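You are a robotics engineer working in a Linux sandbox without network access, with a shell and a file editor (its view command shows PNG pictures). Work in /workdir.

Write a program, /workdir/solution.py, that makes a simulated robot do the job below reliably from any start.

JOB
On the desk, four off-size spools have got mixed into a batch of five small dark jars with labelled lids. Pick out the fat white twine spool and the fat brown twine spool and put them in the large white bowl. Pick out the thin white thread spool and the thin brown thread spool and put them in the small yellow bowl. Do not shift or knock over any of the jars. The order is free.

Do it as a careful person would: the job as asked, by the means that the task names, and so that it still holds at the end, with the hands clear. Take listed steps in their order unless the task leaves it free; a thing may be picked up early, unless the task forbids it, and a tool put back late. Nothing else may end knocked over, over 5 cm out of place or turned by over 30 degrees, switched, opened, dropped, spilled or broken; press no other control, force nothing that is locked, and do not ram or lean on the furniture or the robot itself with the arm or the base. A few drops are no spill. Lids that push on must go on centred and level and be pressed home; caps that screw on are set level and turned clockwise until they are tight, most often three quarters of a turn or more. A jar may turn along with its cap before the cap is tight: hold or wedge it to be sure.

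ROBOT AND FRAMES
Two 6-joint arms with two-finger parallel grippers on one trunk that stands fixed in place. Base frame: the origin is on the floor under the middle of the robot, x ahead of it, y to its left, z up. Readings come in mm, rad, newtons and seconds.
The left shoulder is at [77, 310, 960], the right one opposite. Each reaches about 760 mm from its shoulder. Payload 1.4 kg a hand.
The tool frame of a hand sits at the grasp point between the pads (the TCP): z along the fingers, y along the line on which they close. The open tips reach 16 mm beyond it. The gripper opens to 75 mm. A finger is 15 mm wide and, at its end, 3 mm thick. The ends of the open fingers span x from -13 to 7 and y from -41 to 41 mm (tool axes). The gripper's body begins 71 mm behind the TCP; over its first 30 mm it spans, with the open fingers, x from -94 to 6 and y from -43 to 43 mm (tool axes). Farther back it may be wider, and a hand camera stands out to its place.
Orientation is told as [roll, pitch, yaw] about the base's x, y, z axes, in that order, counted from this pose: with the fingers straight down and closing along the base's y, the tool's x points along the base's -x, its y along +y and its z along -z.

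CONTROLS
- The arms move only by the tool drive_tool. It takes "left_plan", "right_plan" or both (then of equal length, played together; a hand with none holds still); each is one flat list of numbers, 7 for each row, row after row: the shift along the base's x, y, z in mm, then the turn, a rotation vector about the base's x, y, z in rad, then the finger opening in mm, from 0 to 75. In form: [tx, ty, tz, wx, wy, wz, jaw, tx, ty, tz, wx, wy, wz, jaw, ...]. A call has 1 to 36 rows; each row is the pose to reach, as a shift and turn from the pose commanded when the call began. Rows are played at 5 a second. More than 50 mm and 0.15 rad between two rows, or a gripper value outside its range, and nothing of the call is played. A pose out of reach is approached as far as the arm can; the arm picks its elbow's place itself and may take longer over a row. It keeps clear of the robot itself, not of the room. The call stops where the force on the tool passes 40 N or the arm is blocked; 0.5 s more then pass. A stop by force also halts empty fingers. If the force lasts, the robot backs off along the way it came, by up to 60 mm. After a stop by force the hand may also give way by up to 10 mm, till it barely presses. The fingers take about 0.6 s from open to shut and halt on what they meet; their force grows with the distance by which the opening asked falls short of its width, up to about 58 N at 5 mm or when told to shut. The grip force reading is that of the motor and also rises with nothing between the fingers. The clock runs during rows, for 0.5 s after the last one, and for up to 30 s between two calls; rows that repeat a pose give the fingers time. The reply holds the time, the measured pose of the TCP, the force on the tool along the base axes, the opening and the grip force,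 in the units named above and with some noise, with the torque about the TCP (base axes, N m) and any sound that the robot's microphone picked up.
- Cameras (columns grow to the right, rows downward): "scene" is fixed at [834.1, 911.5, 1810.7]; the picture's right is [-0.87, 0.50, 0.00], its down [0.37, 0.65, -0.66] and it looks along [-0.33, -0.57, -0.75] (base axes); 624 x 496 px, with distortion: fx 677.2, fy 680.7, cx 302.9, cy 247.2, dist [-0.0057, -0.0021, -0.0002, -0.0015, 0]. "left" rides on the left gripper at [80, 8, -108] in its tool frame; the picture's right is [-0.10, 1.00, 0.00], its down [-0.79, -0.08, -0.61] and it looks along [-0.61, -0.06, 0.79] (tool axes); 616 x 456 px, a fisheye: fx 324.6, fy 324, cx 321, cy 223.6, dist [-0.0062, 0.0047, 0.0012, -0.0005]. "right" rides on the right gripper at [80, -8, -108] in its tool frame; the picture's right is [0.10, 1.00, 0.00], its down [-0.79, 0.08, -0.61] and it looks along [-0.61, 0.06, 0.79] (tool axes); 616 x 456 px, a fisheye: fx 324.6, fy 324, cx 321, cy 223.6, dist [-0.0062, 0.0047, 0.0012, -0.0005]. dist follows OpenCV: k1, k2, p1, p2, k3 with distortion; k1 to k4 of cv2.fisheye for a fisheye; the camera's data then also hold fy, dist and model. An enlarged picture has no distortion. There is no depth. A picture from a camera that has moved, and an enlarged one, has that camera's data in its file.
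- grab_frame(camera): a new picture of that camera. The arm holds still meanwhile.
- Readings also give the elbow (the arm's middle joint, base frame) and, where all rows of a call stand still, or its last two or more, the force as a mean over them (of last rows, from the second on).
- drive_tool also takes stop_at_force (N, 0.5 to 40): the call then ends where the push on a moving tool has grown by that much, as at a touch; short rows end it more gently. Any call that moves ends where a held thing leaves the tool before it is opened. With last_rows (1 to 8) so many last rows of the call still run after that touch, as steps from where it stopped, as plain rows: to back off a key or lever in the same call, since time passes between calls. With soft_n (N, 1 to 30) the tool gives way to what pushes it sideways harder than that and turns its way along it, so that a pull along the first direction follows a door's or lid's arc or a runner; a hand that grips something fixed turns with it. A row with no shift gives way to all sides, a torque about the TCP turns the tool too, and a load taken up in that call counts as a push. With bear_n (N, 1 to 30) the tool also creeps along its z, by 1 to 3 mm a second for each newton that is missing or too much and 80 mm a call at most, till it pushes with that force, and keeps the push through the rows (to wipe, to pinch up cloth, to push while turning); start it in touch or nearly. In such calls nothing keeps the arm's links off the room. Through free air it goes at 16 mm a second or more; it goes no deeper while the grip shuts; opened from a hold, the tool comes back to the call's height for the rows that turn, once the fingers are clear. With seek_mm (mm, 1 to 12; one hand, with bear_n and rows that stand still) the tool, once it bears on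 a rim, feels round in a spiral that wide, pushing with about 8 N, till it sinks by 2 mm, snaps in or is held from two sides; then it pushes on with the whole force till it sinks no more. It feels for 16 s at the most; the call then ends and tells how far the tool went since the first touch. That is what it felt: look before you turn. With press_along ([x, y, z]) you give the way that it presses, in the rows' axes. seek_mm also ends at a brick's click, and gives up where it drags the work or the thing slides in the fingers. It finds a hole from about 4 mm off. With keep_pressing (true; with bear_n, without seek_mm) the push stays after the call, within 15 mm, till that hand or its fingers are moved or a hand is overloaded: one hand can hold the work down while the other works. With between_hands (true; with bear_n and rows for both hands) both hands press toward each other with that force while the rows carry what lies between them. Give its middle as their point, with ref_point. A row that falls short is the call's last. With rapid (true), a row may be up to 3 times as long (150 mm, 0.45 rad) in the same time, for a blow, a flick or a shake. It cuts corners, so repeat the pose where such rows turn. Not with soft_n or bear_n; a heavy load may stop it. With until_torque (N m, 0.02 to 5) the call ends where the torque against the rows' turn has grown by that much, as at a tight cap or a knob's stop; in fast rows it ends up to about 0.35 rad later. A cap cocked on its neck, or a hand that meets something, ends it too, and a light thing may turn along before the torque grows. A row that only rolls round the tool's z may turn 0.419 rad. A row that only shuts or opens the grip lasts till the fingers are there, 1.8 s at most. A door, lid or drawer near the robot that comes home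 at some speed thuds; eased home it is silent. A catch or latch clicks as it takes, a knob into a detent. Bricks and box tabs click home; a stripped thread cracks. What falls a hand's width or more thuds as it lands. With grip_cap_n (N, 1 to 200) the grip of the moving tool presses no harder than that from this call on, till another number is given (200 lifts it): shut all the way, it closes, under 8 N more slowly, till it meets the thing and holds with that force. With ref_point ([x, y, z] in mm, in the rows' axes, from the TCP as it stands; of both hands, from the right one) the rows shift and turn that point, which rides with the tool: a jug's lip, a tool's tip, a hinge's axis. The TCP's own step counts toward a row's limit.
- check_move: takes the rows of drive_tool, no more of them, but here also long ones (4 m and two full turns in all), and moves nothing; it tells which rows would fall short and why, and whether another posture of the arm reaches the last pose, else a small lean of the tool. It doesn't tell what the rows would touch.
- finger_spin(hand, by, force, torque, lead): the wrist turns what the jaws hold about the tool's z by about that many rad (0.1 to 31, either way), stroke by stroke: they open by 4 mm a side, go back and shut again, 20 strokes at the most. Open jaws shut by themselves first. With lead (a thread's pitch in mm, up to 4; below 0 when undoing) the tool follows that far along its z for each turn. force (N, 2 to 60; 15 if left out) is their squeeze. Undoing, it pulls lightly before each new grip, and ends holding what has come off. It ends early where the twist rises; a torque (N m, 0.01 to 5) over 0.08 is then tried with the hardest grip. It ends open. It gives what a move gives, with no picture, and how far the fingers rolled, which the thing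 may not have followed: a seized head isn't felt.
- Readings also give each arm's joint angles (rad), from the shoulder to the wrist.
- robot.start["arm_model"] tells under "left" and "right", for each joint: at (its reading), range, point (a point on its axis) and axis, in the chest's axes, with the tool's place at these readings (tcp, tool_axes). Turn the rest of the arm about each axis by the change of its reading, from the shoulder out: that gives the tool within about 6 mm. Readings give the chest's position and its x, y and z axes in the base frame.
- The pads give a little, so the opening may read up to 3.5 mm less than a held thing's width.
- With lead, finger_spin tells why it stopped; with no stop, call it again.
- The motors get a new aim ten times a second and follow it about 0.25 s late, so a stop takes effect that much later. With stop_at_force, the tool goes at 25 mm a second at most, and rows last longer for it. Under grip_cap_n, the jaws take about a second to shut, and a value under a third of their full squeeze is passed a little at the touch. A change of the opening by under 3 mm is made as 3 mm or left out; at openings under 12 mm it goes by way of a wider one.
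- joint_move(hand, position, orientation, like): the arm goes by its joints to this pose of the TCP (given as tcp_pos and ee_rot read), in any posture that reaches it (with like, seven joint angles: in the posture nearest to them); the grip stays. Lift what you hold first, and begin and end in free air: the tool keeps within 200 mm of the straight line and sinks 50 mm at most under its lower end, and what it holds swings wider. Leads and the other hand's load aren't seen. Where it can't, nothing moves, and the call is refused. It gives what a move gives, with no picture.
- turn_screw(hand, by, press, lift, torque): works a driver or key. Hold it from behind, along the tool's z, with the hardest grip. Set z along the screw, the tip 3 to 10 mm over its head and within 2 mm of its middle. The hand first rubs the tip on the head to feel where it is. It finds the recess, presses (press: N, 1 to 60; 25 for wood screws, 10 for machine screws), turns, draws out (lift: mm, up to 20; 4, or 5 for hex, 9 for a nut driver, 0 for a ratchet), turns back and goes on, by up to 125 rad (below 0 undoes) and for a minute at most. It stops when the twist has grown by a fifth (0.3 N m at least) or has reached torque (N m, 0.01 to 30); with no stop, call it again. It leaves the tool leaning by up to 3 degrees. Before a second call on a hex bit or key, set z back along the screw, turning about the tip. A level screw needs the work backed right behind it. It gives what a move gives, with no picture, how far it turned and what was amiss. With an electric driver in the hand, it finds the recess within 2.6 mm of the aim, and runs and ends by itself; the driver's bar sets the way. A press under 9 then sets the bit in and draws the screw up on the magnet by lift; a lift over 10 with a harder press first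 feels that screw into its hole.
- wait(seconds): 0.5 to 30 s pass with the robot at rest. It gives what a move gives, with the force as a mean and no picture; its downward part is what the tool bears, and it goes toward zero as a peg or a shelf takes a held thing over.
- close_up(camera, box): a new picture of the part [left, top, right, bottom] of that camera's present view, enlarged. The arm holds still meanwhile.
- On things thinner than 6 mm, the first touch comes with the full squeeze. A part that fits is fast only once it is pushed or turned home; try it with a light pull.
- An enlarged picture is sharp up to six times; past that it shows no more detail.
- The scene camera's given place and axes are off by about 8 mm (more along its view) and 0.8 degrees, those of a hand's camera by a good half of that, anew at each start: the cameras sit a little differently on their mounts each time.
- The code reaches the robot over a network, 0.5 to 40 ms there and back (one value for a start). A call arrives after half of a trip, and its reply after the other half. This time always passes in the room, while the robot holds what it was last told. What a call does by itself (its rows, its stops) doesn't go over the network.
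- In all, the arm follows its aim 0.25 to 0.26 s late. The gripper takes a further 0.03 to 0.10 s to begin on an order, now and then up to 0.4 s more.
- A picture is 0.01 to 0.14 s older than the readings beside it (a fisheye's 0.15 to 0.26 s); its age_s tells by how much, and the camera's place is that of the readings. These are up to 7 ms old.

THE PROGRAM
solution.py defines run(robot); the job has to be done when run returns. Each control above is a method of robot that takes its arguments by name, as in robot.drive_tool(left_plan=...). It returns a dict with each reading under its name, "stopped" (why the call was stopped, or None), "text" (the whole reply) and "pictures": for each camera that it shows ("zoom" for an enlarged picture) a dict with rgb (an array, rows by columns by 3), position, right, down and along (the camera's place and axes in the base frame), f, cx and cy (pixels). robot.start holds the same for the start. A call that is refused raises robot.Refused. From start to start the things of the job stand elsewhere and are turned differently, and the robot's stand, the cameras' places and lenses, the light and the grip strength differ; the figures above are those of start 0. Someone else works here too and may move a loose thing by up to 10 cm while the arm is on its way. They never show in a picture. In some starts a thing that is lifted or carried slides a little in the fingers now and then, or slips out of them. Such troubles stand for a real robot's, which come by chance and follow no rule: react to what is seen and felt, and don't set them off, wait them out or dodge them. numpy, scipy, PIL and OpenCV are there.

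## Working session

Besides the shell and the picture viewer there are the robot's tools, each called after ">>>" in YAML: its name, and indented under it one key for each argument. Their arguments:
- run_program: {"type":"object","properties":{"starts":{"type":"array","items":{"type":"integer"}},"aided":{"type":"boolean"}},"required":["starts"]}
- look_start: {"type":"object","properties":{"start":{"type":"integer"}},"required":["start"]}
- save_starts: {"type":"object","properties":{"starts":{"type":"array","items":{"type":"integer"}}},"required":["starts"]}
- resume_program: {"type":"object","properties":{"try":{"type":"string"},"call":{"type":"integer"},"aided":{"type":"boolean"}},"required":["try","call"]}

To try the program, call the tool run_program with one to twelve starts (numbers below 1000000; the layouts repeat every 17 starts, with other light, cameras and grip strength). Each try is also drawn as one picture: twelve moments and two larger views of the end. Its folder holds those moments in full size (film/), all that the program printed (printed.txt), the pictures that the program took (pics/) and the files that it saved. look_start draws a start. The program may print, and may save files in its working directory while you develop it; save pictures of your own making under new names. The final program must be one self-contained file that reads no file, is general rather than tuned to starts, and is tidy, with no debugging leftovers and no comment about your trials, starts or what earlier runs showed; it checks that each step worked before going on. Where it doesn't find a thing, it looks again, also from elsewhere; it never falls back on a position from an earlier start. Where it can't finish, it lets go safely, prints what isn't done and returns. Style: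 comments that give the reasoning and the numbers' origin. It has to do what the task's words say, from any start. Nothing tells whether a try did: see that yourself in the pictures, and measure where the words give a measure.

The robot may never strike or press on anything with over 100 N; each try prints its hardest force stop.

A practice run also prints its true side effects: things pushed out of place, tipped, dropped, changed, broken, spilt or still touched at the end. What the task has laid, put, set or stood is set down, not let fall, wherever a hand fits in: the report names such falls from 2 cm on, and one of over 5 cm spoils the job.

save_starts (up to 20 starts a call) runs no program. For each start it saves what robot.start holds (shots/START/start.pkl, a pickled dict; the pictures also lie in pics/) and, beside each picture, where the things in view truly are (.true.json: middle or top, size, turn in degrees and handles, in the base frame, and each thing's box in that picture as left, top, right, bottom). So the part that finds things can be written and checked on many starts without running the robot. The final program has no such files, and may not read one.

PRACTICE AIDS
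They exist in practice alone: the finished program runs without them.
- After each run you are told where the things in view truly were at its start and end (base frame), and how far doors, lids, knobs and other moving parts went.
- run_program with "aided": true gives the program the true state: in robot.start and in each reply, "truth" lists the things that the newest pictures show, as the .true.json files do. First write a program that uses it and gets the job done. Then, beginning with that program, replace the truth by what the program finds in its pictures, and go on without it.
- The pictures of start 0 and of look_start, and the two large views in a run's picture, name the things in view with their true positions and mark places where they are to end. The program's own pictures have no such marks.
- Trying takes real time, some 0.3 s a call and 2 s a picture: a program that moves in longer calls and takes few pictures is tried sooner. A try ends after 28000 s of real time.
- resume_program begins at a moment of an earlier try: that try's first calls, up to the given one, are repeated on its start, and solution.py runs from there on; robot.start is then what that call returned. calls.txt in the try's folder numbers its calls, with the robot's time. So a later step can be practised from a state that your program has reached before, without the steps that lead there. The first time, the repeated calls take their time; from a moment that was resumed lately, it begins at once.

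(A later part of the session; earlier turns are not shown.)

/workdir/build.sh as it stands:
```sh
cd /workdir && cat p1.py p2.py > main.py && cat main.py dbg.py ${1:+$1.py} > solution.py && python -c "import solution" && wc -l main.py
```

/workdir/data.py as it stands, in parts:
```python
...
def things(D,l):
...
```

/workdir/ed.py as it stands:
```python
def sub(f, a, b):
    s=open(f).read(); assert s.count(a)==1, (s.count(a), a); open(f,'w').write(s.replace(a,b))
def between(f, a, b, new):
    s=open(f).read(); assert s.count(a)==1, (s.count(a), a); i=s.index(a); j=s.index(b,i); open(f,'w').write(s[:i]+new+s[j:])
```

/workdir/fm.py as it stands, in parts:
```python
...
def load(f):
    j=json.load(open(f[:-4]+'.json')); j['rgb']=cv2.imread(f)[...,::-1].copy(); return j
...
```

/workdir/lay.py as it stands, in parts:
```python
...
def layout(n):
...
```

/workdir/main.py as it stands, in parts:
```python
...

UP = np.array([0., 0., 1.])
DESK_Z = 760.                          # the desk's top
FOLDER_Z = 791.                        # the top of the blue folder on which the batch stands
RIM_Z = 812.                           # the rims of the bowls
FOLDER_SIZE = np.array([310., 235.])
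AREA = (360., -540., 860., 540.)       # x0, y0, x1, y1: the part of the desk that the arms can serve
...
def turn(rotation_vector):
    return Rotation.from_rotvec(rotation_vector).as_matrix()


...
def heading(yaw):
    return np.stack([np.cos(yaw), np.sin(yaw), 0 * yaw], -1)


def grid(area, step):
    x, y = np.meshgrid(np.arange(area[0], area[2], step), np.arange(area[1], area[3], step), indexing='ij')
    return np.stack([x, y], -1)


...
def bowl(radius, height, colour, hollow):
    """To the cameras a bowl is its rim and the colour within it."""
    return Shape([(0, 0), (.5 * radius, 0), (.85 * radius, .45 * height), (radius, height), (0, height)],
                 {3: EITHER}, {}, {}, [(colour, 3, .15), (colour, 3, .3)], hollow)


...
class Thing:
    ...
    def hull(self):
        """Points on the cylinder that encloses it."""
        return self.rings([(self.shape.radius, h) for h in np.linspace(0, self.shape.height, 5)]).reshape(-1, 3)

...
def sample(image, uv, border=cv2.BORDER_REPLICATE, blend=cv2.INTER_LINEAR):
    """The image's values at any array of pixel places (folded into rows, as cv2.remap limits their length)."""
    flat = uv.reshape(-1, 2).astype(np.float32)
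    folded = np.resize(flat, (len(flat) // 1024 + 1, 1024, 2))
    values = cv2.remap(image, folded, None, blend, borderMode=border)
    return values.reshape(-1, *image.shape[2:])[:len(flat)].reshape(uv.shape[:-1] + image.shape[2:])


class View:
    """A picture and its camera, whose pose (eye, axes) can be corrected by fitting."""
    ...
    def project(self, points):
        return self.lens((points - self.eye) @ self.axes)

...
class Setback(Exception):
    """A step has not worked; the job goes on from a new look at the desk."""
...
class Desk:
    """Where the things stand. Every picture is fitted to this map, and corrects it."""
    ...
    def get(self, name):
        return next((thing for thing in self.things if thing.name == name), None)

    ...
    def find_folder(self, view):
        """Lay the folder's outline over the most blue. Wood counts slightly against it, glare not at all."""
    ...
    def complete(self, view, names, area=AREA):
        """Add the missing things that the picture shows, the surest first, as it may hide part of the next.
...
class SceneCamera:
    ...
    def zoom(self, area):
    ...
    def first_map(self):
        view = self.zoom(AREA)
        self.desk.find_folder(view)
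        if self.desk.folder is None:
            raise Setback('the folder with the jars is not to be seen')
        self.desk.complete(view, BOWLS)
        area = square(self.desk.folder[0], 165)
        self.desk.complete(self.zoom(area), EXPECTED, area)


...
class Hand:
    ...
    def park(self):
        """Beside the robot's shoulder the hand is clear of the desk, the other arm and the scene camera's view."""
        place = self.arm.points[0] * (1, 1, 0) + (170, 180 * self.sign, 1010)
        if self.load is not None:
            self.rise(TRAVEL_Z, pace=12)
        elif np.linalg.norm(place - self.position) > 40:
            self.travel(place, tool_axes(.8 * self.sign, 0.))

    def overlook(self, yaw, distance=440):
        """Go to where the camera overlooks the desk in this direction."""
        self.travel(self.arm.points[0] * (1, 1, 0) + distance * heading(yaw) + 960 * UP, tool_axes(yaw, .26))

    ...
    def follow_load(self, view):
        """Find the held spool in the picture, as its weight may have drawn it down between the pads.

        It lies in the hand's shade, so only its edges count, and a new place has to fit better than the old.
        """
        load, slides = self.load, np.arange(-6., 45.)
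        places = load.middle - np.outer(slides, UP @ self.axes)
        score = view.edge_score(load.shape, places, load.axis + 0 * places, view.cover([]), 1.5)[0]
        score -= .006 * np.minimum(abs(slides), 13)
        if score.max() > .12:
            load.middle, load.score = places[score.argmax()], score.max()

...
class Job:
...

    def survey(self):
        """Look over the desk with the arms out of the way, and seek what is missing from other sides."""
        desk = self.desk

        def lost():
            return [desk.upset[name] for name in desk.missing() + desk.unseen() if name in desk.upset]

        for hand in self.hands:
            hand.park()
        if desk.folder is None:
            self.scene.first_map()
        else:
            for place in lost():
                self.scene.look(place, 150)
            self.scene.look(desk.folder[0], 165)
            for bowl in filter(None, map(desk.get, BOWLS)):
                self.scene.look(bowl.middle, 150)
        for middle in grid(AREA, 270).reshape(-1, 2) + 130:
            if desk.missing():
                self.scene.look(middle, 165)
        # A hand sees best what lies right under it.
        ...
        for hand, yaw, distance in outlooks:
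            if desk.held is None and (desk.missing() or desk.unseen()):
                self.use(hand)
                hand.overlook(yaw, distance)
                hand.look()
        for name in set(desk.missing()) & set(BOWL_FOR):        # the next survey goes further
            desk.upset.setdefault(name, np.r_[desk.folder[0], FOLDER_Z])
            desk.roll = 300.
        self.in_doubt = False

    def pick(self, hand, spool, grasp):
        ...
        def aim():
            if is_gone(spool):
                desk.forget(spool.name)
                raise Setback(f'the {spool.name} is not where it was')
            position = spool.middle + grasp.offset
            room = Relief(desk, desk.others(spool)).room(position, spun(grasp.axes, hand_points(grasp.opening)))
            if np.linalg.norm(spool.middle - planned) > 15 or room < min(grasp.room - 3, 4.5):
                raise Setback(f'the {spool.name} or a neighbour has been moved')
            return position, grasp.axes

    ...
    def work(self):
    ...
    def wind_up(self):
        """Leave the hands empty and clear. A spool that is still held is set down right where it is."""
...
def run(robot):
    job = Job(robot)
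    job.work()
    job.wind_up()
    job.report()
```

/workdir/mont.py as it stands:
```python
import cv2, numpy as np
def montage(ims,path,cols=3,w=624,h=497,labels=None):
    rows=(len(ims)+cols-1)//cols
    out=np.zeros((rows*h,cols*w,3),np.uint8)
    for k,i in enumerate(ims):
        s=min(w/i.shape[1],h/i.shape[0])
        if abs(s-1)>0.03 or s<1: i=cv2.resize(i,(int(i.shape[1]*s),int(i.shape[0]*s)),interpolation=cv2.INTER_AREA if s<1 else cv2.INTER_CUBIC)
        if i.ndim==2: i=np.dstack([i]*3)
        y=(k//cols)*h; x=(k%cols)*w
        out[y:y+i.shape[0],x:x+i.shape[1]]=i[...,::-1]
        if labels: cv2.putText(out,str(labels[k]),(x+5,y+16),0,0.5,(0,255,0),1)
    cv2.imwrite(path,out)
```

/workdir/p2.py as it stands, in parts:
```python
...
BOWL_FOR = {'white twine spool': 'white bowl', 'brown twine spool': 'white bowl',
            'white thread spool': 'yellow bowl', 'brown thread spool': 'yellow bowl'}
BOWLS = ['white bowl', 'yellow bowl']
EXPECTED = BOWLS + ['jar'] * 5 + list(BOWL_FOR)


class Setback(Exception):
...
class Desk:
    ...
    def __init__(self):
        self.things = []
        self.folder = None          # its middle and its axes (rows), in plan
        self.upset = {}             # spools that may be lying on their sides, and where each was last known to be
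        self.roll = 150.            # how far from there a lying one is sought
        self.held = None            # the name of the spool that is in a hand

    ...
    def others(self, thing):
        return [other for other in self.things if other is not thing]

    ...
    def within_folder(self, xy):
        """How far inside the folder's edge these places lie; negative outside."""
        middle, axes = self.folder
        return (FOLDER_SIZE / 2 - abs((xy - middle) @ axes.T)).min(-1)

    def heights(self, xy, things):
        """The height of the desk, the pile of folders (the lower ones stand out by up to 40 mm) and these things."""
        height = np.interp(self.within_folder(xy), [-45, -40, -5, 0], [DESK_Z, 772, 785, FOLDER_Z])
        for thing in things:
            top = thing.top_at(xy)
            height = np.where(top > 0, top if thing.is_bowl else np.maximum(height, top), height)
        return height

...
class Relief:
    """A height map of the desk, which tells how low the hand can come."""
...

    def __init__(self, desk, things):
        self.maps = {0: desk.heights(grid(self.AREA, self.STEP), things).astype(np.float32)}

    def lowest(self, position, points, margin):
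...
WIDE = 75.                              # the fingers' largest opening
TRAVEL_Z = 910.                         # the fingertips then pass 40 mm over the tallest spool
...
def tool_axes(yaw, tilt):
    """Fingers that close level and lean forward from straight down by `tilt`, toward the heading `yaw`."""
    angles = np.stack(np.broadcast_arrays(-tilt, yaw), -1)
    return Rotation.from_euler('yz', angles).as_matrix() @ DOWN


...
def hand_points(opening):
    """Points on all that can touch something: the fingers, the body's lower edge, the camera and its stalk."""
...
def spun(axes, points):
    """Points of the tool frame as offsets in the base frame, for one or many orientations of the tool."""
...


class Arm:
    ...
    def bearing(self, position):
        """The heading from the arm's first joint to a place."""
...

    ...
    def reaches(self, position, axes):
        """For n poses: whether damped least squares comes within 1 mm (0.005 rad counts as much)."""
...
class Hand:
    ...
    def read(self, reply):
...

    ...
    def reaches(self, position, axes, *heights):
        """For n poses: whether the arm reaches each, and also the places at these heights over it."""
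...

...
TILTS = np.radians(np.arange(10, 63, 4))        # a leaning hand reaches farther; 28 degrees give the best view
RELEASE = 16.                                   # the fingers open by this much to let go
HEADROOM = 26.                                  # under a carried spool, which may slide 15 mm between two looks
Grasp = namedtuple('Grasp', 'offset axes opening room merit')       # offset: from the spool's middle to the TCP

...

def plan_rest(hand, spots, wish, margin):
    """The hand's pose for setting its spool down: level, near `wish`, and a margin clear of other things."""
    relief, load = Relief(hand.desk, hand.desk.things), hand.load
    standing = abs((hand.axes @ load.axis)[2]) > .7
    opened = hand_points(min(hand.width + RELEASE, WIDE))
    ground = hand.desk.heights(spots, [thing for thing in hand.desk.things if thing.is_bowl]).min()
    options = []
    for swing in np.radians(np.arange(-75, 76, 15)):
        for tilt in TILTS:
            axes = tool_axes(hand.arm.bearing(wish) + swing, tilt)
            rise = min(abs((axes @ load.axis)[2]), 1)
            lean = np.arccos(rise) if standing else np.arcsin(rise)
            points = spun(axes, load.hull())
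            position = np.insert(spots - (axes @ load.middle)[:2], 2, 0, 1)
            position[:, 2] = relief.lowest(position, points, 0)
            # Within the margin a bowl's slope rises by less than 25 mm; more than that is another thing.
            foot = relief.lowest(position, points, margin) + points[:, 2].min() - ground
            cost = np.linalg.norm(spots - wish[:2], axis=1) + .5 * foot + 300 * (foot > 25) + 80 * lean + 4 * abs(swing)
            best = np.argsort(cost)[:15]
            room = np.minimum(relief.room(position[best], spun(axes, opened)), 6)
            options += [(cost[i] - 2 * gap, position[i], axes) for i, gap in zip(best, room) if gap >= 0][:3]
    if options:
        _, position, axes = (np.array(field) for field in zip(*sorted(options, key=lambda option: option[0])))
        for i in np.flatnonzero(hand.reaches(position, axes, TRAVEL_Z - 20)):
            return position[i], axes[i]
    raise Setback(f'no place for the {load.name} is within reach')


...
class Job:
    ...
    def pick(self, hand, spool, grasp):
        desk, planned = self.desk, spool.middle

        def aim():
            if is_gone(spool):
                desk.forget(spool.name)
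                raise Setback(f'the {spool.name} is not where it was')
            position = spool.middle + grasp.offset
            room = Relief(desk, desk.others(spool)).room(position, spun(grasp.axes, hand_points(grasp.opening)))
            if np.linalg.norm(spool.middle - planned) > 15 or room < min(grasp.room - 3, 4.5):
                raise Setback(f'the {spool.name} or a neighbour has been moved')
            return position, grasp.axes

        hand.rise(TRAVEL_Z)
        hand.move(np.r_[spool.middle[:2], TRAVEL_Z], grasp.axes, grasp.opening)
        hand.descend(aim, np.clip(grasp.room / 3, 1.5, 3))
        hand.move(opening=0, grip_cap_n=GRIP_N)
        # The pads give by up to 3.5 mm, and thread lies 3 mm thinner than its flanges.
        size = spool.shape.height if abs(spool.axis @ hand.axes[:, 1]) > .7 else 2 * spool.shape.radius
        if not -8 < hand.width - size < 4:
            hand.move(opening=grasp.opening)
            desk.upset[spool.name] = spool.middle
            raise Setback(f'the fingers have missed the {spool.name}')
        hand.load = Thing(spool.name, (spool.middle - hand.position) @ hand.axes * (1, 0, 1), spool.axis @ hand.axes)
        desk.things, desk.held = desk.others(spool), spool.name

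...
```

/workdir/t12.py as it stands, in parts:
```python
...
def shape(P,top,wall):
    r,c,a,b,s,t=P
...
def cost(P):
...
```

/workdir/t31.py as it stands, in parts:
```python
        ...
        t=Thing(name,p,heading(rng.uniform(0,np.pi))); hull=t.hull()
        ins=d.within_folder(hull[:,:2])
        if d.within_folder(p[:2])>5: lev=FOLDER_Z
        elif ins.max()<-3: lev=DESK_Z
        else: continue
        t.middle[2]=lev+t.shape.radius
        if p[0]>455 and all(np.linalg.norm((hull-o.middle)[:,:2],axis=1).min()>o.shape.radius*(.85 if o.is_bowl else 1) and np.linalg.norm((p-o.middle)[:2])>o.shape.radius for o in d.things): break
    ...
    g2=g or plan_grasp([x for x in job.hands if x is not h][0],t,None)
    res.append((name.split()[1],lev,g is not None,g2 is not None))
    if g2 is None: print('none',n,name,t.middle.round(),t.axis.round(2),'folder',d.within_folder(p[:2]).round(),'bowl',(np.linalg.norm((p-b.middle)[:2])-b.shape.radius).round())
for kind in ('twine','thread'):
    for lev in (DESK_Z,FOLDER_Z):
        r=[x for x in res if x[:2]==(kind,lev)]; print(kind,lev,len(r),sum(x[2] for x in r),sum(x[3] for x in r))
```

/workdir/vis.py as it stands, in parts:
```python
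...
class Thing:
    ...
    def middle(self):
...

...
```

```bash
cd /workdir; python - <<'E'
import json,glob,numpy as np
for n in range(17):
    T=[]
    for f in glob.glob(f'shots/{n}/pics/*.true.json'):
        t=json.load(open(f)); t=t if isinstance(t,list) else t['things']; T+=t
    if n==0: print(sorted({t['name'] for t in T}))
    seen=set()
    for t in T:
        if any(k in t['name'] for k in('folder','file','paper','pile','stack')) and str(t['centre']) not in seen:
            seen.add(str(t['centre'])); print(n,{k:v for k,v in t.items() if k!='box'})
E
python - <<'E'
import sys; sys.path.insert(0,'/workdir')
import os; os.chdir('/workdir')
from show import *
ims=[]
for run in ('010_start1','010_start2','010_start4','010_start6','010_start7','010_start9','011_start14','011_start16','011_start101'):
    L=pickle.load(open(f'runs/{run}/looks.pkl','rb'))
    l=[x for x in L if x.get('side')=='right' and x['ok']][0]
    v=View(l['pic']); v.eye,v.axes=l['pose']; m,ax=l['folder']
    g=grid((-230,-190,230,190),1.)@ax+m
    im=sample(l['pic']['rgb'],v.project(np.insert(g,2,775,-1))); im=(255*(im/255.)**.7).astype(np.uint8)
    for k in (0,20,40): cv2.rectangle(im,(int(190-117.5-k),230-155-k),(int(190+117.5+k),230+155+k),(255,0,0),1)
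    ims.append(im)
montage(ims,'tmp/m.png',5,304,368,['']*9)
E
```

```text
['bowl', 'glazed bowl', 'sequin jar', 'thread spool', 'twine spool']
1 {'name': 'pocket folder', 'centre': [630.0, -50.0, 776.0], 'size': [235.0, 310.0, 7.0], 'yaw': -91.0, 'tilt': 0, 'foot_top_z': [773.0, 780.0]}
1 {'name': 'pocket folder', 'centre': [635.0, -25.0, 788.0], 'size': [235.0, 310.0, 6.0], 'yaw': -83.0, 'tilt': 0, 'foot_top_z': [785.0, 791.0]}
1 {'name': 'pocket folder', 'centre': [640.0, -35.0, 782.0], 'size': [235.0, 310.0, 5.0], 'yaw': -87.0, 'tilt': 0, 'foot_top_z': [780.0, 785.0]}
1 {'name': 'pocket folder', 'centre': [640.0, -55.0, 770.0], 'size': [235.0, 310.0, 5.0], 'yaw': -85.0, 'tilt': 0, 'foot_top_z': [768.0, 773.0]}
1 {'name': 'pocket folder', 'centre': [645.0, -65.0, 764.0], 'size': [235.0, 310.0, 8.0], 'yaw': -93.0, 'tilt': 0, 'foot_top_z': [760.0, 768.0]}
2 {'name': 'pocket folder', 'centre': [630.0, -100.0, 776.0], 'size': [235.0, 310.0, 7.0], 'yaw': -91.0, 'tilt': 0, 'foot_top_z': [773.0, 780.0]}
2 {'name': 'pocket folder', 'centre': [635.0, -75.0, 788.0], 'size': [235.0, 310.0, 6.0], 'yaw': -83.0, 'tilt': 0, 'foot_top_z': [785.0, 791.0]}
2 {'name': 'pocket folder', 'centre': [640.0, -85.0, 782.0], 'size': [235.0, 310.0, 5.0], 'yaw': -87.0, 'tilt': 0, 'foot_top_z': [780.0, 785.0]}
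2 {'name': 'pocket folder', 'centre': [640.0, -105.0, 770.0], 'size': [235.0, 310.0, 5.0], 'yaw': -85.0, 'tilt': 0, 'foot_top_z': [768.0, 773.0]}
2 {'name': 'pocket folder', 'centre': [645.0, -115.0, 764.0], 'size': [235.0, 310.0, 8.0], 'yaw': -93.0, 'tilt': 0, 'foot_top_z': [760.0, 768.0]}
3 {'name': 'pocket folder', 'centre': [630.0, -100.0, 776.0], 'size': [235.0, 310.0, 7.0], 'yaw': -91.0, 'tilt': 0, 'foot_top_z': [773.0, 780.0]}
3 {'name': 'pocket folder', 'centre': [635.0, -75.0, 788.0], 'size': [235.0, 310.0, 6.0], 'yaw': -83.0, 'tilt': 0, 'foot_top_z': [785.0, 791.0]}
3 {'name': 'pocket folder', 'centre': [640.0, -85.0, 782.0], 'size': [235.0, 310.0, 5.0], 'yaw': -87.0, 'tilt': 0, 'foot_top_z': [780.0, 785.0]}
3 {'name': 'pocket folder', 'centre': [640.0, -105.0, 770.0], 'size': [235.0, 310.0, 5.0], 'yaw': -85.0, 'tilt': 0, 'foot_top_z': [768.0, 773.0]}
3 {'name': 'pocket folder', 'centre': [645.0, -115.0, 764.0], 'size': [235.0, 310.0, 8.0], 'yaw': -93.0, 'tilt': 0, 'foot_top_z': [760.0, 768.0]}
5 {'name': 'pocket folder', 'centre': [630.0, -100.0, 776.0], 'size': [235.0, 310.0, 7.0], 'yaw': -91.0, 'tilt': 0, 'foot_top_z': [773.0, 780.0]}
5 {'name': 'pocket folder', 'centre': [635.0, -75.0, 788.0], 'size': [235.0, 310.0, 6.0], 'yaw': -83.0, 'tilt': 0, 'foot_top_z': [785.0, 791.0]}
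5 {'name': 'pocket folder', 'centre': [640.0, -85.0, 782.0], 'size': [235.0, 310.0, 5.0], 'yaw': -87.0, 'tilt': 0, 'foot_top_z': [780.0, 785.0]}
5 {'name': 'pocket folder', 'centre': [640.0, -105.0, 770.0], 'size': [235.0, 310.0, 5.0], 'yaw': -85.0, 'tilt': 0, 'foot_top_z': [768.0, 773.0]}
5 {'name': 'pocket folder', 'centre': [645.0, -115.0, 764.0], 'size': [235.0, 310.0, 8.0], 'yaw': -93.0, 'tilt': 0, 'foot_top_z': [760.0, 768.0]}
7 {'name': 'pocket folder', 'centre': [630.0, -100.0, 776.0], 'size': [235.0, 310.0, 7.0], 'yaw': -91.0, 'tilt': 0, 'foot_top_z': [773.0, 780.0]}
7 {'name': 'pocket folder', 'centre': [635.0, -75.0, 788.0], 'size': [235.0, 310.0, 6.0], 'yaw': -83.0, 'tilt': 0, 'foot_top_z': [785.0, 791.0]}
7 {'name': 'pocket folder', 'centre': [640.0, -85.0, 782.0], 'size': [235.0, 310.0, 5.0], 'yaw': -87.0, 'tilt': 0, 'foot_top_z': [780.0, 785.0]}
7 {'name': 'pocket folder', 'centre': [640.0, -105.0, 770.0], 'size': [235.0, 310.0, 5.0], 'yaw': -85.0, 'tilt': 0, 'foot_top_z': [768.0, 773.0]}
7 {'name': 'pocket folder', 'centre': [645.0, -115.0, 764.0], 'size': [235.0, 310.0, 8.0], 'yaw': -93.0, 'tilt': 0, 'foot_top_z': [760.0, 768.0]}
8 {'name': 'pocket folder', 'centre': [630.0, -100.0, 776.0], 'size': [235.0, 310.0, 7.0], 'yaw': -91.0, 'tilt': 0, 'foot_top_z': [773.0, 780.0]}
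8 {'name': 'pocket folder', 'centre': [635.0, -75.0, 788.0], 'size': [235.0, 310.0, 6.0], 'yaw': -83.0, 'tilt': 0, 'foot_top_z': [785.0, 791.0]}
8 {'name': 'pocket folder', 'centre': [640.0, -105.0, 770.0], 'size': [235.0, 310.0, 5.0], 'yaw': -85.0, 'tilt': 0, 'foot_top_z': [768.0, 773.0]}
8 {'name': 'pocket folder', 'centre': [640.0, -85.0, 782.0], 'size': [235.0, 310.0, 5.0], 'yaw': -87.0, 'tilt': 0, 'foot_top_z': [780.0, 785.0]}
8 {'name': 'pocket folder', 'centre': [645.0, -115.0, 764.0], 'size': [235.0, 310.0, 8.0], 'yaw': -93.0, 'tilt': 0, 'foot_top_z': [760.0, 768.0]}
9 {'name': 'pocket folder', 'centre': [630.0, -50.0, 776.0], 'size': [235.0, 310.0, 7.0], 'yaw': -91.0, 'tilt': 0, 'foot_top_z': [773.0, 780.0]}
9 {'name': 'pocket folder', 'centre': [635.0, -25.0, 788.0], 'size': [235.0, 310.0, 6.0], 'yaw': -83.0, 'tilt': 0, 'foot_top_z': [785.0, 791.0]}
9 {'name': 'pocket folder', 'centre': [640.0, -35.0, 782.0], 'size': [235.0, 310.0, 5.0], 'yaw': -87.0, 'tilt': 0, 'foot_top_z': [780.0, 785.0]}
9 {'name': 'pocket folder', 'centre': [640.0, -55.0, 770.0], 'size': [235.0, 310.0, 5.0], 'yaw': -85.0, 'tilt': 0, 'foot_top_z': [768.0, 773.0]}
10 {'name': 'pocket folder', 'centre': [630.0, -100.0, 776.0], 'size': [235.0, 310.0, 7.0], 'yaw': -91.0, 'tilt': 0, 'foot_top_z': [773.0, 780.0]}
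10 {'name': 'pocket folder', 'centre': [635.0, -75.0, 788.0], 'size': [235.0, 310.0, 6.0], 'yaw': -83.0, 'tilt': 0, 'foot_top_z': [785.0, 791.0]}
10 {'name': 'pocket folder', 'centre': [640.0, -85.0, 782.0], 'size': [235.0, 310.0, 5.0], 'yaw': -87.0, 'tilt': 0, 'foot_top_z': [780.0, 785.0]}
10 {'name': 'pocket folder', 'centre': [640.0, -105.0, 770.0], 'size': [235.0, 310.0, 5.0], 'yaw': -85.0, 'tilt': 0, 'foot_top_z': [768.0, 773.0]}
10 {'name': 'pocket folder', 'centre': [645.0, -115.0, 764.0], 'size': [235.0, 310.0, 8.0], 'yaw': -93.0, 'tilt': 0, 'foot_top_z': [760.0, 768.0]}
11 {'name': 'pocket folder', 'centre': [630.0, -100.0, 776.0], 'size': [235.0, 310.0, 7.0], 'yaw': -91.0, 'tilt': 0, 'foot_top_z': [773.0, 780.0]}
11 {'name': 'pocket folder', 'centre': [635.0, -75.0, 788.0], 'size': [235.0, 310.0, 6.0], 'yaw': -83.0, 'tilt': 0, 'foot_top_z': [785.0, 791.0]}
11 {'name': 'pocket folder', 'centre': [640.0, -85.0, 782.0], 'size': [235.0, 310.0, 5.0], 'yaw': -87.0, 'tilt': 0, 'foot_top_z': [780.0, 785.0]}
11 {'name': 'pocket folder', 'centre': [640.0, -105.0, 770.0], 'size': [235.0, 310.0, 5.0], 'yaw': -85.0, 'tilt': 0, 'foot_top_z': [768.0, 773.0]}
11 {'name': 'pocket folder', 'centre': [645.0, -115.0, 764.0], 'size': [235.0, 310.0, 8.0], 'yaw': -93.0, 'tilt': 0, 'foot_top_z': [760.0, 768.0]}
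12 {'name': 'pocket folder', 'centre': [630.0, -100.0, 776.0], 'size': [235.0, 310.0, 7.0], 'yaw': -91.0, 'tilt': 0, 'foot_top_z': [773.0, 780.0]}
12 {'name': 'pocket folder', 'centre': [635.0, -75.0, 788.0], 'size': [235.0, 310.0, 6.0], 'yaw': -83.0, 'tilt': 0, 'foot_top_z': [785.0, 791.0]}
12 {'name': 'pocket folder', 'centre': [640.0, -85.0, 782.0], 'size': [235.0, 310.0, 5.0], 'yaw': -87.0, 'tilt': 0, 'foot_top_z': [780.0, 785.0]}
12 {'name': 'pocket folder', 'centre': [640.0, -105.0, 770.0], 'size': [235.0, 310.0, 5.0], 'yaw': -85.0, 'tilt': 0, 'foot_top_z': [768.0, 773.0]}
12 {'name': 'pocket folder', 'centre': [645.0, -115.0, 764.0], 'size': [235.0, 310.0, 8.0], 'yaw': -93.0, 'tilt': 0, 'foot_top_z': [760.0, 768.0]}
13 {'name': 'pocket folder', 'centre': [630.0, 0.0, 776.0], 'size': [235.0, 310.0, 7.0], 'yaw': -91.0, 'tilt': 0, 'foot_top_z': [773.0, 780.0]}
13 {'name': 'pocket folder', 'centre': [635.0, 25.0, 788.0], 'size': [235.0, 310.0, 6.0], 'yaw': -83.0, 'tilt': 0, 'foot_top_z': [785.0, 791.0]}
13 {'name': 'pocket folder', 'centre': [640.0, 15.0, 782.0], 'size': [235.0, 310.0, 5.0], 'yaw': -87.0, 'tilt': 0, 'foot_top_z': [780.0, 785.0]}
13 {'name': 'pocket folder', 'centre': [640.0, -5.0, 770.0], 'size': [235.0, 310.0, 5.0], 'yaw': -85.0, 'tilt': 0, 'foot_top_z': [768.0, 773.0]}
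14 {'name': 'pocket folder', 'centre': [680.0, -50.0, 776.0], 'size': [235.0, 310.0, 7.0], 'yaw': -91.0, 'tilt': 0, 'foot_top_z': [773.0, 780.0]}
14 {'name': 'pocket folder', 'centre': [685.0, -25.0, 788.0], 'size': [235.0, 310.0, 6.0], 'yaw': -83.0, 'tilt': 0, 'foot_top_z': [785.0, 791.0]}
14 {'name': 'pocket folder', 'centre': [690.0, -35.0, 782.0], 'size': [235.0, 310.0, 5.0], 'yaw': -87.0, 'tilt': 0, 'foot_top_z': [780.0, 785.0]}
15 {'name': 'pocket folder', 'centre': [635.0, 25.0, 788.0], 'size': [235.0, 310.0, 6.0], 'yaw': -83.0, 'tilt': 0, 'foot_top_z': [785.0, 791.0]}
15 {'name': 'pocket folder', 'centre': [640.0, 15.0, 782.0], 'size': [235.0, 310.0, 5.0], 'yaw': -87.0, 'tilt': 0, 'foot_top_z': [780.0, 785.0]}
15 {'name': 'pocket folder', 'centre': [630.0, 0.0, 776.0], 'size': [235.0, 310.0, 7.0], 'yaw': -91.0, 'tilt': 0, 'foot_top_z': [773.0, 780.0]}
15 {'name': 'pocket folder', 'centre': [640.0, -5.0, 770.0], 'size': [235.0, 310.0, 5.0], 'yaw': -85.0, 'tilt': 0, 'foot_top_z': [768.0, 773.0]}
15 {'name': 'pocket folder', 'centre': [645.0, -15.0, 764.0], 'size': [235.0, 310.0, 8.0], 'yaw': -93.0, 'tilt': 0, 'foot_top_z': [760.0, 768.0]}
16 {'name': 'pocket folder', 'centre': [630.0, -50.0, 776.0], 'size': [235.0, 310.0, 7.0], 'yaw': -91.0, 'tilt': 0, 'foot_top_z': [773.0, 780.0]}
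16 {'name': 'pocket folder', 'centre': [635.0, -25.0, 788.0], 'size': [235.0, 310.0, 6.0], 'yaw': -83.0, 'tilt': 0, 'foot_top_z': [785.0, 791.0]}
16 {'name': 'pocket folder', 'centre': [640.0, -35.0, 782.0], 'size': [235.0, 310.0, 5.0], 'yaw': -87.0, 'tilt': 0, 'foot_top_z': [780.0, 785.0]}
16 {'name': 'pocket folder', 'centre': [640.0, -55.0, 770.0], 'size': [235.0, 310.0, 5.0], 'yaw': -85.0, 'tilt': 0, 'foot_top_z': [768.0, 773.0]}
16 {'name': 'pocket folder', 'centre': [645.0, -65.0, 764.0], 'size': [235.0, 310.0, 8.0], 'yaw': -93.0, 'tilt': 0, 'foot_top_z': [760.0, 768.0]}
```

View /workdir/tmp/m.png

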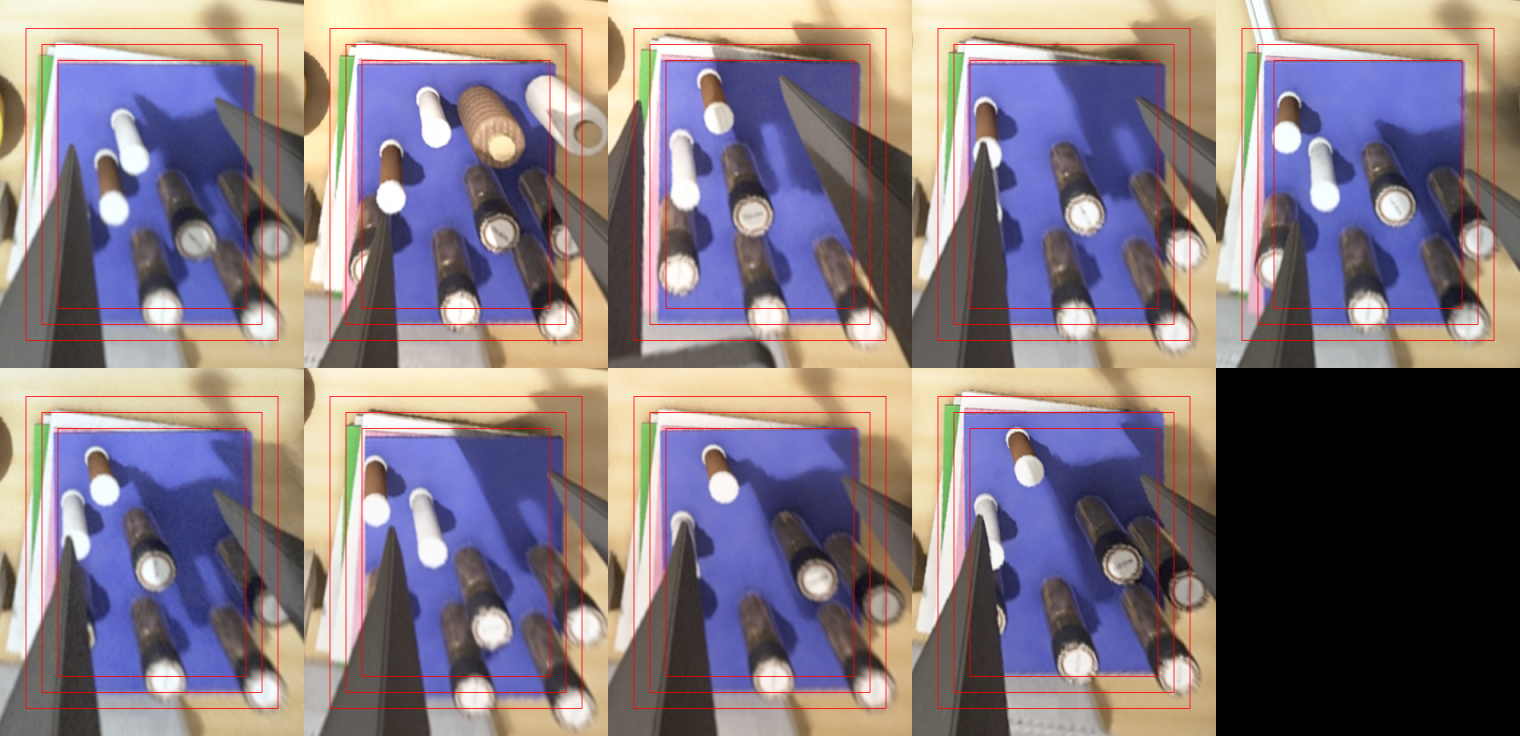

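```bash
cd /workdir; cp p2.py tmp/p2_before_cov.py; cat > e1.py <<'E'
from ed import *
sub('p2.py','''    def heights(self, xy, things):
        """The height of the desk, the pile of folders (the lower ones stand out by up to 40 mm) and these things."""
        height = np.interp(self.within_folder(xy), [-45, -40, -5, 0], [DESK_Z, 772, 785, FOLDER_Z])
''','''    def heights(self, xy, things, fan=FAN):
        """The height of the desk, the pile of folders (taken to fan out by `fan` all round) and these things."""
        height = np.interp(self.within_folder(xy), [-fan - 5, -fan, -4, 0], [DESK_Z, 772, 785, FOLDER_Z])
''')
sub('p2.py','''EXPECTED = BOWLS + ['jar'] * 5 + list(BOWL_FOR)
''','''EXPECTED = BOWLS + ['jar'] * 5 + list(BOWL_FOR)
FAN = 40.       # here and there the lower folders of the pile stand out this far beside the top one
''')
sub('p2.py','''    def __init__(self, desk, things):
        self.maps = {0: desk.heights(grid(self.AREA, self.STEP), things).astype(np.float32)}
''','''    def __init__(self, desk, things, fan=FAN):
        self.maps = {0: desk.heights(grid(self.AREA, self.STEP), things, fan).astype(np.float32)}
''')
between('p2.py',"Grasp = namedtuple(","def plan_rest",'''Grasp = namedtuple('Grasp', 'offset axes opening room fan')       # offset: from the spool's middle to the TCP


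def plan_grasp(hand, spool, bowl):
    """The reachable grasp from above with the most room round the fingers, or None."""
    desk = hand.desk
    # A standing spool is held 10 mm above its middle, so that the pads lie along half its wall.
    # A lying one is held as low as can be, with the fingertips (17 mm below the TCP) off the ground.
    lifts = [10.] if spool.upright else np.arange(max(21 - spool.shape.radius, 0), 11, 3)
    swing, tilt, lift = (a.ravel() for a in np.meshgrid(np.radians(np.arange(-90, 91, 6)), TILTS, lifts))
    axes, position = tool_axes(hand.arm.bearing(spool.middle) + swing, tilt), spool.middle + np.outer(lift, UP)
    # The pads square up a spool that lies a little askew.
    skew = np.arcsin(np.minimum(abs(axes[:, :, 1] @ spool.axis), 1))
    skew = np.minimum(skew, np.pi / 2 - skew)
    usable = np.flatnonzero(skew < SKEW)
    usable = usable[hand.reaches(position[usable], axes[usable], TRAVEL_Z)]
    if bowl is not None:        # the spool stays level only if the hand leans as much at the bowl
        yaw = hand.arm.bearing(bowl.middle)
        there = np.tile(bowl.middle + 30 * heading(yaw) + 25 * UP, (len(usable), 1))
        usable = usable[hand.reaches(there, tool_axes(yaw, tilt[usable]), TRAVEL_Z)]
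    # Beside a spool that lies close to the pile, the lower folders can't stand out as far as is feared.
    for fan in (FAN, FAN / 2, 5.):
        relief, best = Relief(desk, desk.others(spool), fan), (-np.inf, None)
        for i in usable:
            span = spool.span(axes[i, :, 1])
            for opening in np.minimum(span + np.array([10, 14, 18, 24]), WIDE):
                room = min(relief.room(position[i], spun(axes[i], hand_points(opening))), (opening - span) / 2)
                merit = 12 * np.log(max(room, 0) + 2) - 3 * abs(swing[i]) - 6 * abs(tilt[i] - .5) - 20 * skew[i] - lift[i] / 3
                if room >= 1.5 and merit > best[0]:
                    best = merit, Grasp(lift[i] * UP, axes[i], opening, room, fan)
        if best[1]:
            return best[1]
    return None


''')
sub('p2.py','RELEASE = 16. ','SKEW = .4\nRELEASE = 16. ')
sub('p2.py','room = Relief(desk, desk.others(spool)).room(','room = Relief(desk, desk.others(spool), grasp.fan).room(')
E
cat ed.py; python e1.py; ./build.sh
python - <<'E'
s=open('/workdir/t31.py').read()
s=s.replace('''        ins=d.within_folder(hull[:,:2])
        if d.within_folder(p[:2])>5: lev=FOLDER_Z
        elif ins.max()<-3: lev=DESK_Z
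        else: continue
''','''        lev=pile(d,p[None,:2])[0]
        if (pile(d,hull[:,:2])>lev+hull[:,2]-p[2]+t.shape.radius+.5).any(): continue
''').replace('rng=np','''def pile(d,xy):
    h=np.full(len(xy),760.)
    for dx,dy,yaw,top in ((10,-40,-3,768),(5,-30,5,773),(-5,-25,-1,780),(5,-10,3,785),(0,0,7,791)):
        h=np.where((abs((xy-d.folder[0]-(dx,dy))@turn(np.radians(yaw)*UP)[:2,:2])<FOLDER_SIZE/2).all(1),top,h)
    return h
rng=np''').replace("res.append((name.split()[1],lev,","res.append((name.split()[1],lev if lev in (760,791) else 775,").replace("(DESK_Z,FOLDER_Z):","(DESK_Z,775,FOLDER_Z):")
s=s.replace("    if g2 is None:","""    if g2:
        P=t.middle+g2.offset+spun(g2.axes,hand_points(g2.opening)); pen=(pile(d,P[:,:2])-P[:,2]).max()
        if pen>0: print('touch',name,lev,round(pen,1),g2.fan,g2.room)
    if g2 is None:""")
open('/workdir/t31.py','w').write(s)
E
time python t31.py 0 120
```

```text
def sub(f, a, b):
    s=open(f).read(); assert s.count(a)==1, (s.count(a), a); open(f,'w').write(s.replace(a,b))
def between(f, a, b, new):
    s=open(f).read(); assert s.count(a)==1, (s.count(a), a); i=s.index(a); j=s.index(b,i); open(f,'w').write(s[:i]+new+s[j:])
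1332 main.py
touch white thread spool 760.0 3.3 20.0 3.0
none 1 brown thread spool [ 646. -309.  773.] [-0.23  0.97  0.  ] folder -166.0 bowl 25.0
touch white thread spool 760.0 0.9 20.0 10.5
touch white thread spool 760.0 0.8 20.0 3.0
touch white thread spool 760.0 5.6 20.0 3.0
none 15 white twine spool [562. 198. 784.] [-0.98  0.21  0.  ] folder -64.0 bowl 35.0
none 6 brown thread spool [ 601. -179.  786.] [-1.    0.06  0.  ] folder -25.0 bowl 88.0
none 10 white thread spool [ 614. -151.  804.] [-0.09  1.    0.  ] folder 45.0 bowl 190.0
twine 760.0 30 29 29
twine 775 0 0 0
twine 791.0 27 27 27
thread 760.0 26 25 25
thread 775 1 0 0
thread 791.0 36 35 35
real	2m59.725s
user	2m57.687s
sys	0m2.632s
```

```bash
cd /workdir; cat > e2.py <<'E'
from ed import *
sub('p2.py','''    # The pads square up a spool that lies a little askew.
    skew = np.arcsin(np.minimum(abs(axes[:, :, 1] @ spool.axis), 1))
    skew = np.minimum(skew, np.pi / 2 - skew)
    usable = np.flatnonzero(skew < SKEW)
''','''    # The narrow fingers have to meet its ends squarely (6 degrees); across it, 14 degrees askew will do.
    angle = np.arcsin(np.minimum(abs(axes[:, :, 1] @ spool.axis), 1))
    skew = np.minimum(angle / .25, (np.pi / 2 - angle) / .1)
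    usable = np.flatnonzero(skew < 1)
''')
sub('p2.py','''                merit = 12 * np.log(max(room, 0) + 2) - 3 * abs(swing[i]) - 6 * abs(tilt[i] - .5) - 20 * skew[i] - lift[i] / 3
                if room >= 1.5 and merit > best[0]:
                    best = merit, Grasp(lift[i] * UP, axes[i], opening, room, fan)
''','''                if room >= 1.5 and 12 * np.log(room + 2) - cost[i] > best[0]:
                    best = 12 * np.log(room + 2) - cost[i], Grasp(lift[i] * UP, axes[i], opening, room, fan)
''')
sub('p2.py','''    # Beside a spool that lies close''','''    cost = 3 * abs(swing) + 6 * abs(tilt - .5) + 6 * skew + lift / 3
    # Beside a spool that lies close''')
sub('p2.py','SKEW = .4\n','')
sub('p2.py','''        if not -8 < hand.width - size < 4:''','''        if not size - 8 < hand.width < spool.span(hand.axes[:, 1]) + 4:''')
E
python e2.py; ./build.sh; (python t31.py 0 120 > tmp/a.txt & python t31.py 1 120 > tmp/b.txt; wait); cat tmp/a.txt tmp/b.txt
```

```text
1331 main.py
touch white thread spool 760.0 3.3 20.0 3.0
none 1 brown thread spool [ 646. -309.  773.] [-0.23  0.97  0.  ] folder -166.0 bowl 25.0
touch white thread spool 760.0 0.9 20.0 10.5
touch white thread spool 760.0 0.8 20.0 3.0
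touch white thread spool 760.0 5.6 20.0 3.0
none 15 white twine spool [562. 198. 784.] [-0.98  0.21  0.  ] folder -64.0 bowl 35.0
none 6 brown thread spool [ 601. -179.  786.] [-1.    0.06  0.  ] folder -25.0 bowl 88.0
none 10 white thread spool [ 614. -151.  804.] [-0.09  1.    0.  ] folder 45.0 bowl 190.0
twine 760.0 30 29 29
twine 775 0 0 0
twine 791.0 27 27 27
thread 760.0 26 25 25
thread 775 1 0 0
thread 791.0 36 35 35
none 1 white thread spool [ 638. -204.  773.] [0.99 0.12 0.  ] folder -60.0 bowl 34.0
none 8 white thread spool [ 568. -275.  773.] [-0.13  0.99  0.  ] folder -73.0 bowl 20.0
none 4 brown thread spool [ 588. -216.  773.] [-0.77  0.64  0.  ] folder -60.0 bowl 15.0
none 0 white thread spool [ 598. -222.  773.] [-0.84  0.54  0.  ] folder -74.0 bowl 13.0
none 2 brown thread spool [ 611. -282.  773.] [0.62 0.79 0.  ] folder -85.0 bowl 21.0
none 3 brown thread spool [ 529. -231.  786.] [-0.99  0.17  0.  ] folder -24.0 bowl 37.0
none 4 brown thread spool [ 606. -219.  773.] [-0.91  0.42  0.  ] folder -66.0 bowl 22.0
none 2 brown twine spool [627. 118. 784.] [-0.54  0.84  0.  ] folder -75.0 bowl 109.0
none 4 white thread spool [ 486. -237.  773.] [0.06 1.   0.  ] folder -69.0 bowl 20.0
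none 6 white thread spool [ 581. -232.  773.] [-0.21  0.98  0.  ] folder -76.0 bowl 31.0
none 9 brown thread spool [ 536. -200.  773.] [0.98 0.21 0.  ] folder -44.0 bowl 28.0
none 11 white thread spool [ 682. -337.  773.] [0.74 0.68 0.  ] folder -148.0 bowl 34.0
none 13 white thread spool [586. -23. 804.] [-0.78  0.62  0.  ] folder 76.0 bowl 208.0
none 5 brown thread spool [ 618. -295.  773.] [-0.16  0.99  0.  ] folder -98.0 bowl 19.0
none 10 white twine spool [648.  94. 784.] [-0.48  0.88  0.  ] folder -48.0 bowl 25.0
twine 760.0 31 29 29
twine 775 0 0 0
twine 791.0 29 28 29
thread 760.0 24 13 13
thread 775 1 0 0
thread 791.0 35 34 34
```

```bash
cd /workdir
cat > e3.py <<'E'
from ed import *
sub('p2.py','load.middle, load.score = places[score.argmax()], score.max()','load.middle = places[score.argmax()]')
sub('p2.py','''        view = self.zoom(AREA)
        self.desk.find_folder(view)
        if self.desk.folder is None:
            raise Setback('the folder with the jars is not to be seen')
        self.desk.complete(view, BOWLS)
''','''        """The bowls are large enough for a view of the whole desk; the batch needs the folder enlarged."""
        self.desk.complete(self.zoom(AREA), BOWLS)
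''')
sub('p2.py','''    def survey(self):
''','''    def find_folder(self):
        """The scene camera overlooks the whole desk. Failing that, the hands look toward its middle."""
        self.desk.find_folder(self.scene.zoom(AREA))
        for hand in self.hands:
            if self.desk.folder is None:
                hand.overlook(-.5 * hand.sign)
                self.desk.find_folder(View(self.robot.grab_frame(camera=hand.side)['pictures'][hand.side]))
                hand.park()
        if self.desk.folder is None:
            raise Setback('the folder with the jars is not to be seen')

    def survey(self):
''')
sub('p2.py','''        if desk.folder is None:
            self.scene.first_map()
''','''        if desk.folder is None:
            self.find_folder()
            self.scene.first_map()
''')
sub('p2.py','''    job.work()
    job.wind_up()
''','''    try:
        job.work()
    except Exception as error:      # whatever has gone wrong, no spool may be left hanging over the jars
        print(f'Giving up after {error!r}.')
    job.wind_up()
''')
sub('p1.py','''DESK_Z = 760.                          # the desk's top
''','''# The furniture's measures. The robot's stand shifts only in plan, so the heights hold everywhere.
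DESK_Z = 760.                          # the desk's top
''')
sub('p1.py','''UP = np.array([0., 0., 1.])
''','''UP = np.array([0., 0., 1.])

''')
E
python e3.py; ./build.sh; awk 'length>120{print FILENAME": "FNR": "length}' main.py; python -m pyflakes main.py 2>/dev/null; cat > t32.py <<'E'
from show import *
from lay import layout
for run in ('010_start1','010_start2','010_start4','010_start6','011_start14','011_start16','011_start101'):
    L=pickle.load(open(f'runs/{run}/looks.pkl','rb'))
    for side in ('left','right'):
        l=[x for x in L if x.get('side')==side][0]
        d=Desk(); d.find_folder(View(l['pic'])); print(run,side,d.folder and (d.folder[0]-l['folder'][0]).round(), d.folder and round(np.degrees(np.arccos(abs(d.folder[1][0]@l['folder'][1][0])))))
job=layout(0); h=job.hands[0]; s=Thing('white twine spool',(850,-500,784),(1,0,0))
print(plan_grasp(h,s,job.desk.get('white bowl')))
E
python t32.py
```

```text
1345 main.py
main.py: 1166: 123
010_start1 left [ 10. -55.] 3
010_start1 right [ 6. 35.] 10
010_start2 left [17.  7.] 5
010_start2 right [ -4. -13.] 2
010_start4 left [-24.  18.] 0
010_start4 right [-3. 49.] 5
010_start6 left [112. -99.] 8
010_start6 right [ 4. -1.] 1
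011_start14 left [ 8. -6.] 1
011_start14 right [ -2. -25.] 3
011_start16 left [-18. -33.] 5
011_start16 right [-15. -12.] 5
011_start101 left [-46. -28.] 6
011_start101 right [-29.  -2.] 3
None
```

```bash
cd /workdir; sed -n 1166p main.py; cat > e4.py <<'E'
from ed import *
sub('p2.py','''        self.in_doubt = False
''','''        self.in_doubt = False
''')
E
grep -n "room = Relief(desk, desk.others(spool), grasp.fan)" p2.py
python - <<'E'
import sys; sys.path.insert(0,'/workdir')
from ed import *
sub('/workdir/p2.py','''            position = spool.middle + grasp.offset
            room = Relief(desk, desk.others(spool), grasp.fan).room(position, spun(grasp.axes, hand_points(grasp.opening)))
''','''            position, relief = spool.middle + grasp.offset, Relief(desk, desk.others(spool), grasp.fan)
            room = relief.room(position, spun(grasp.axes, hand_points(grasp.opening)))
''')
E
./build.sh inj; awk 'length>120{print FILENAME": "FNR": "length}' main.py
```

```text
            room = Relief(desk, desk.others(spool), grasp.fan).room(position, spun(grasp.axes, hand_points(grasp.opening)))
697:            room = Relief(desk, desk.others(spool), grasp.fan).room(position, spun(grasp.axes, hand_points(grasp.opening)))
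1345 main.py
```

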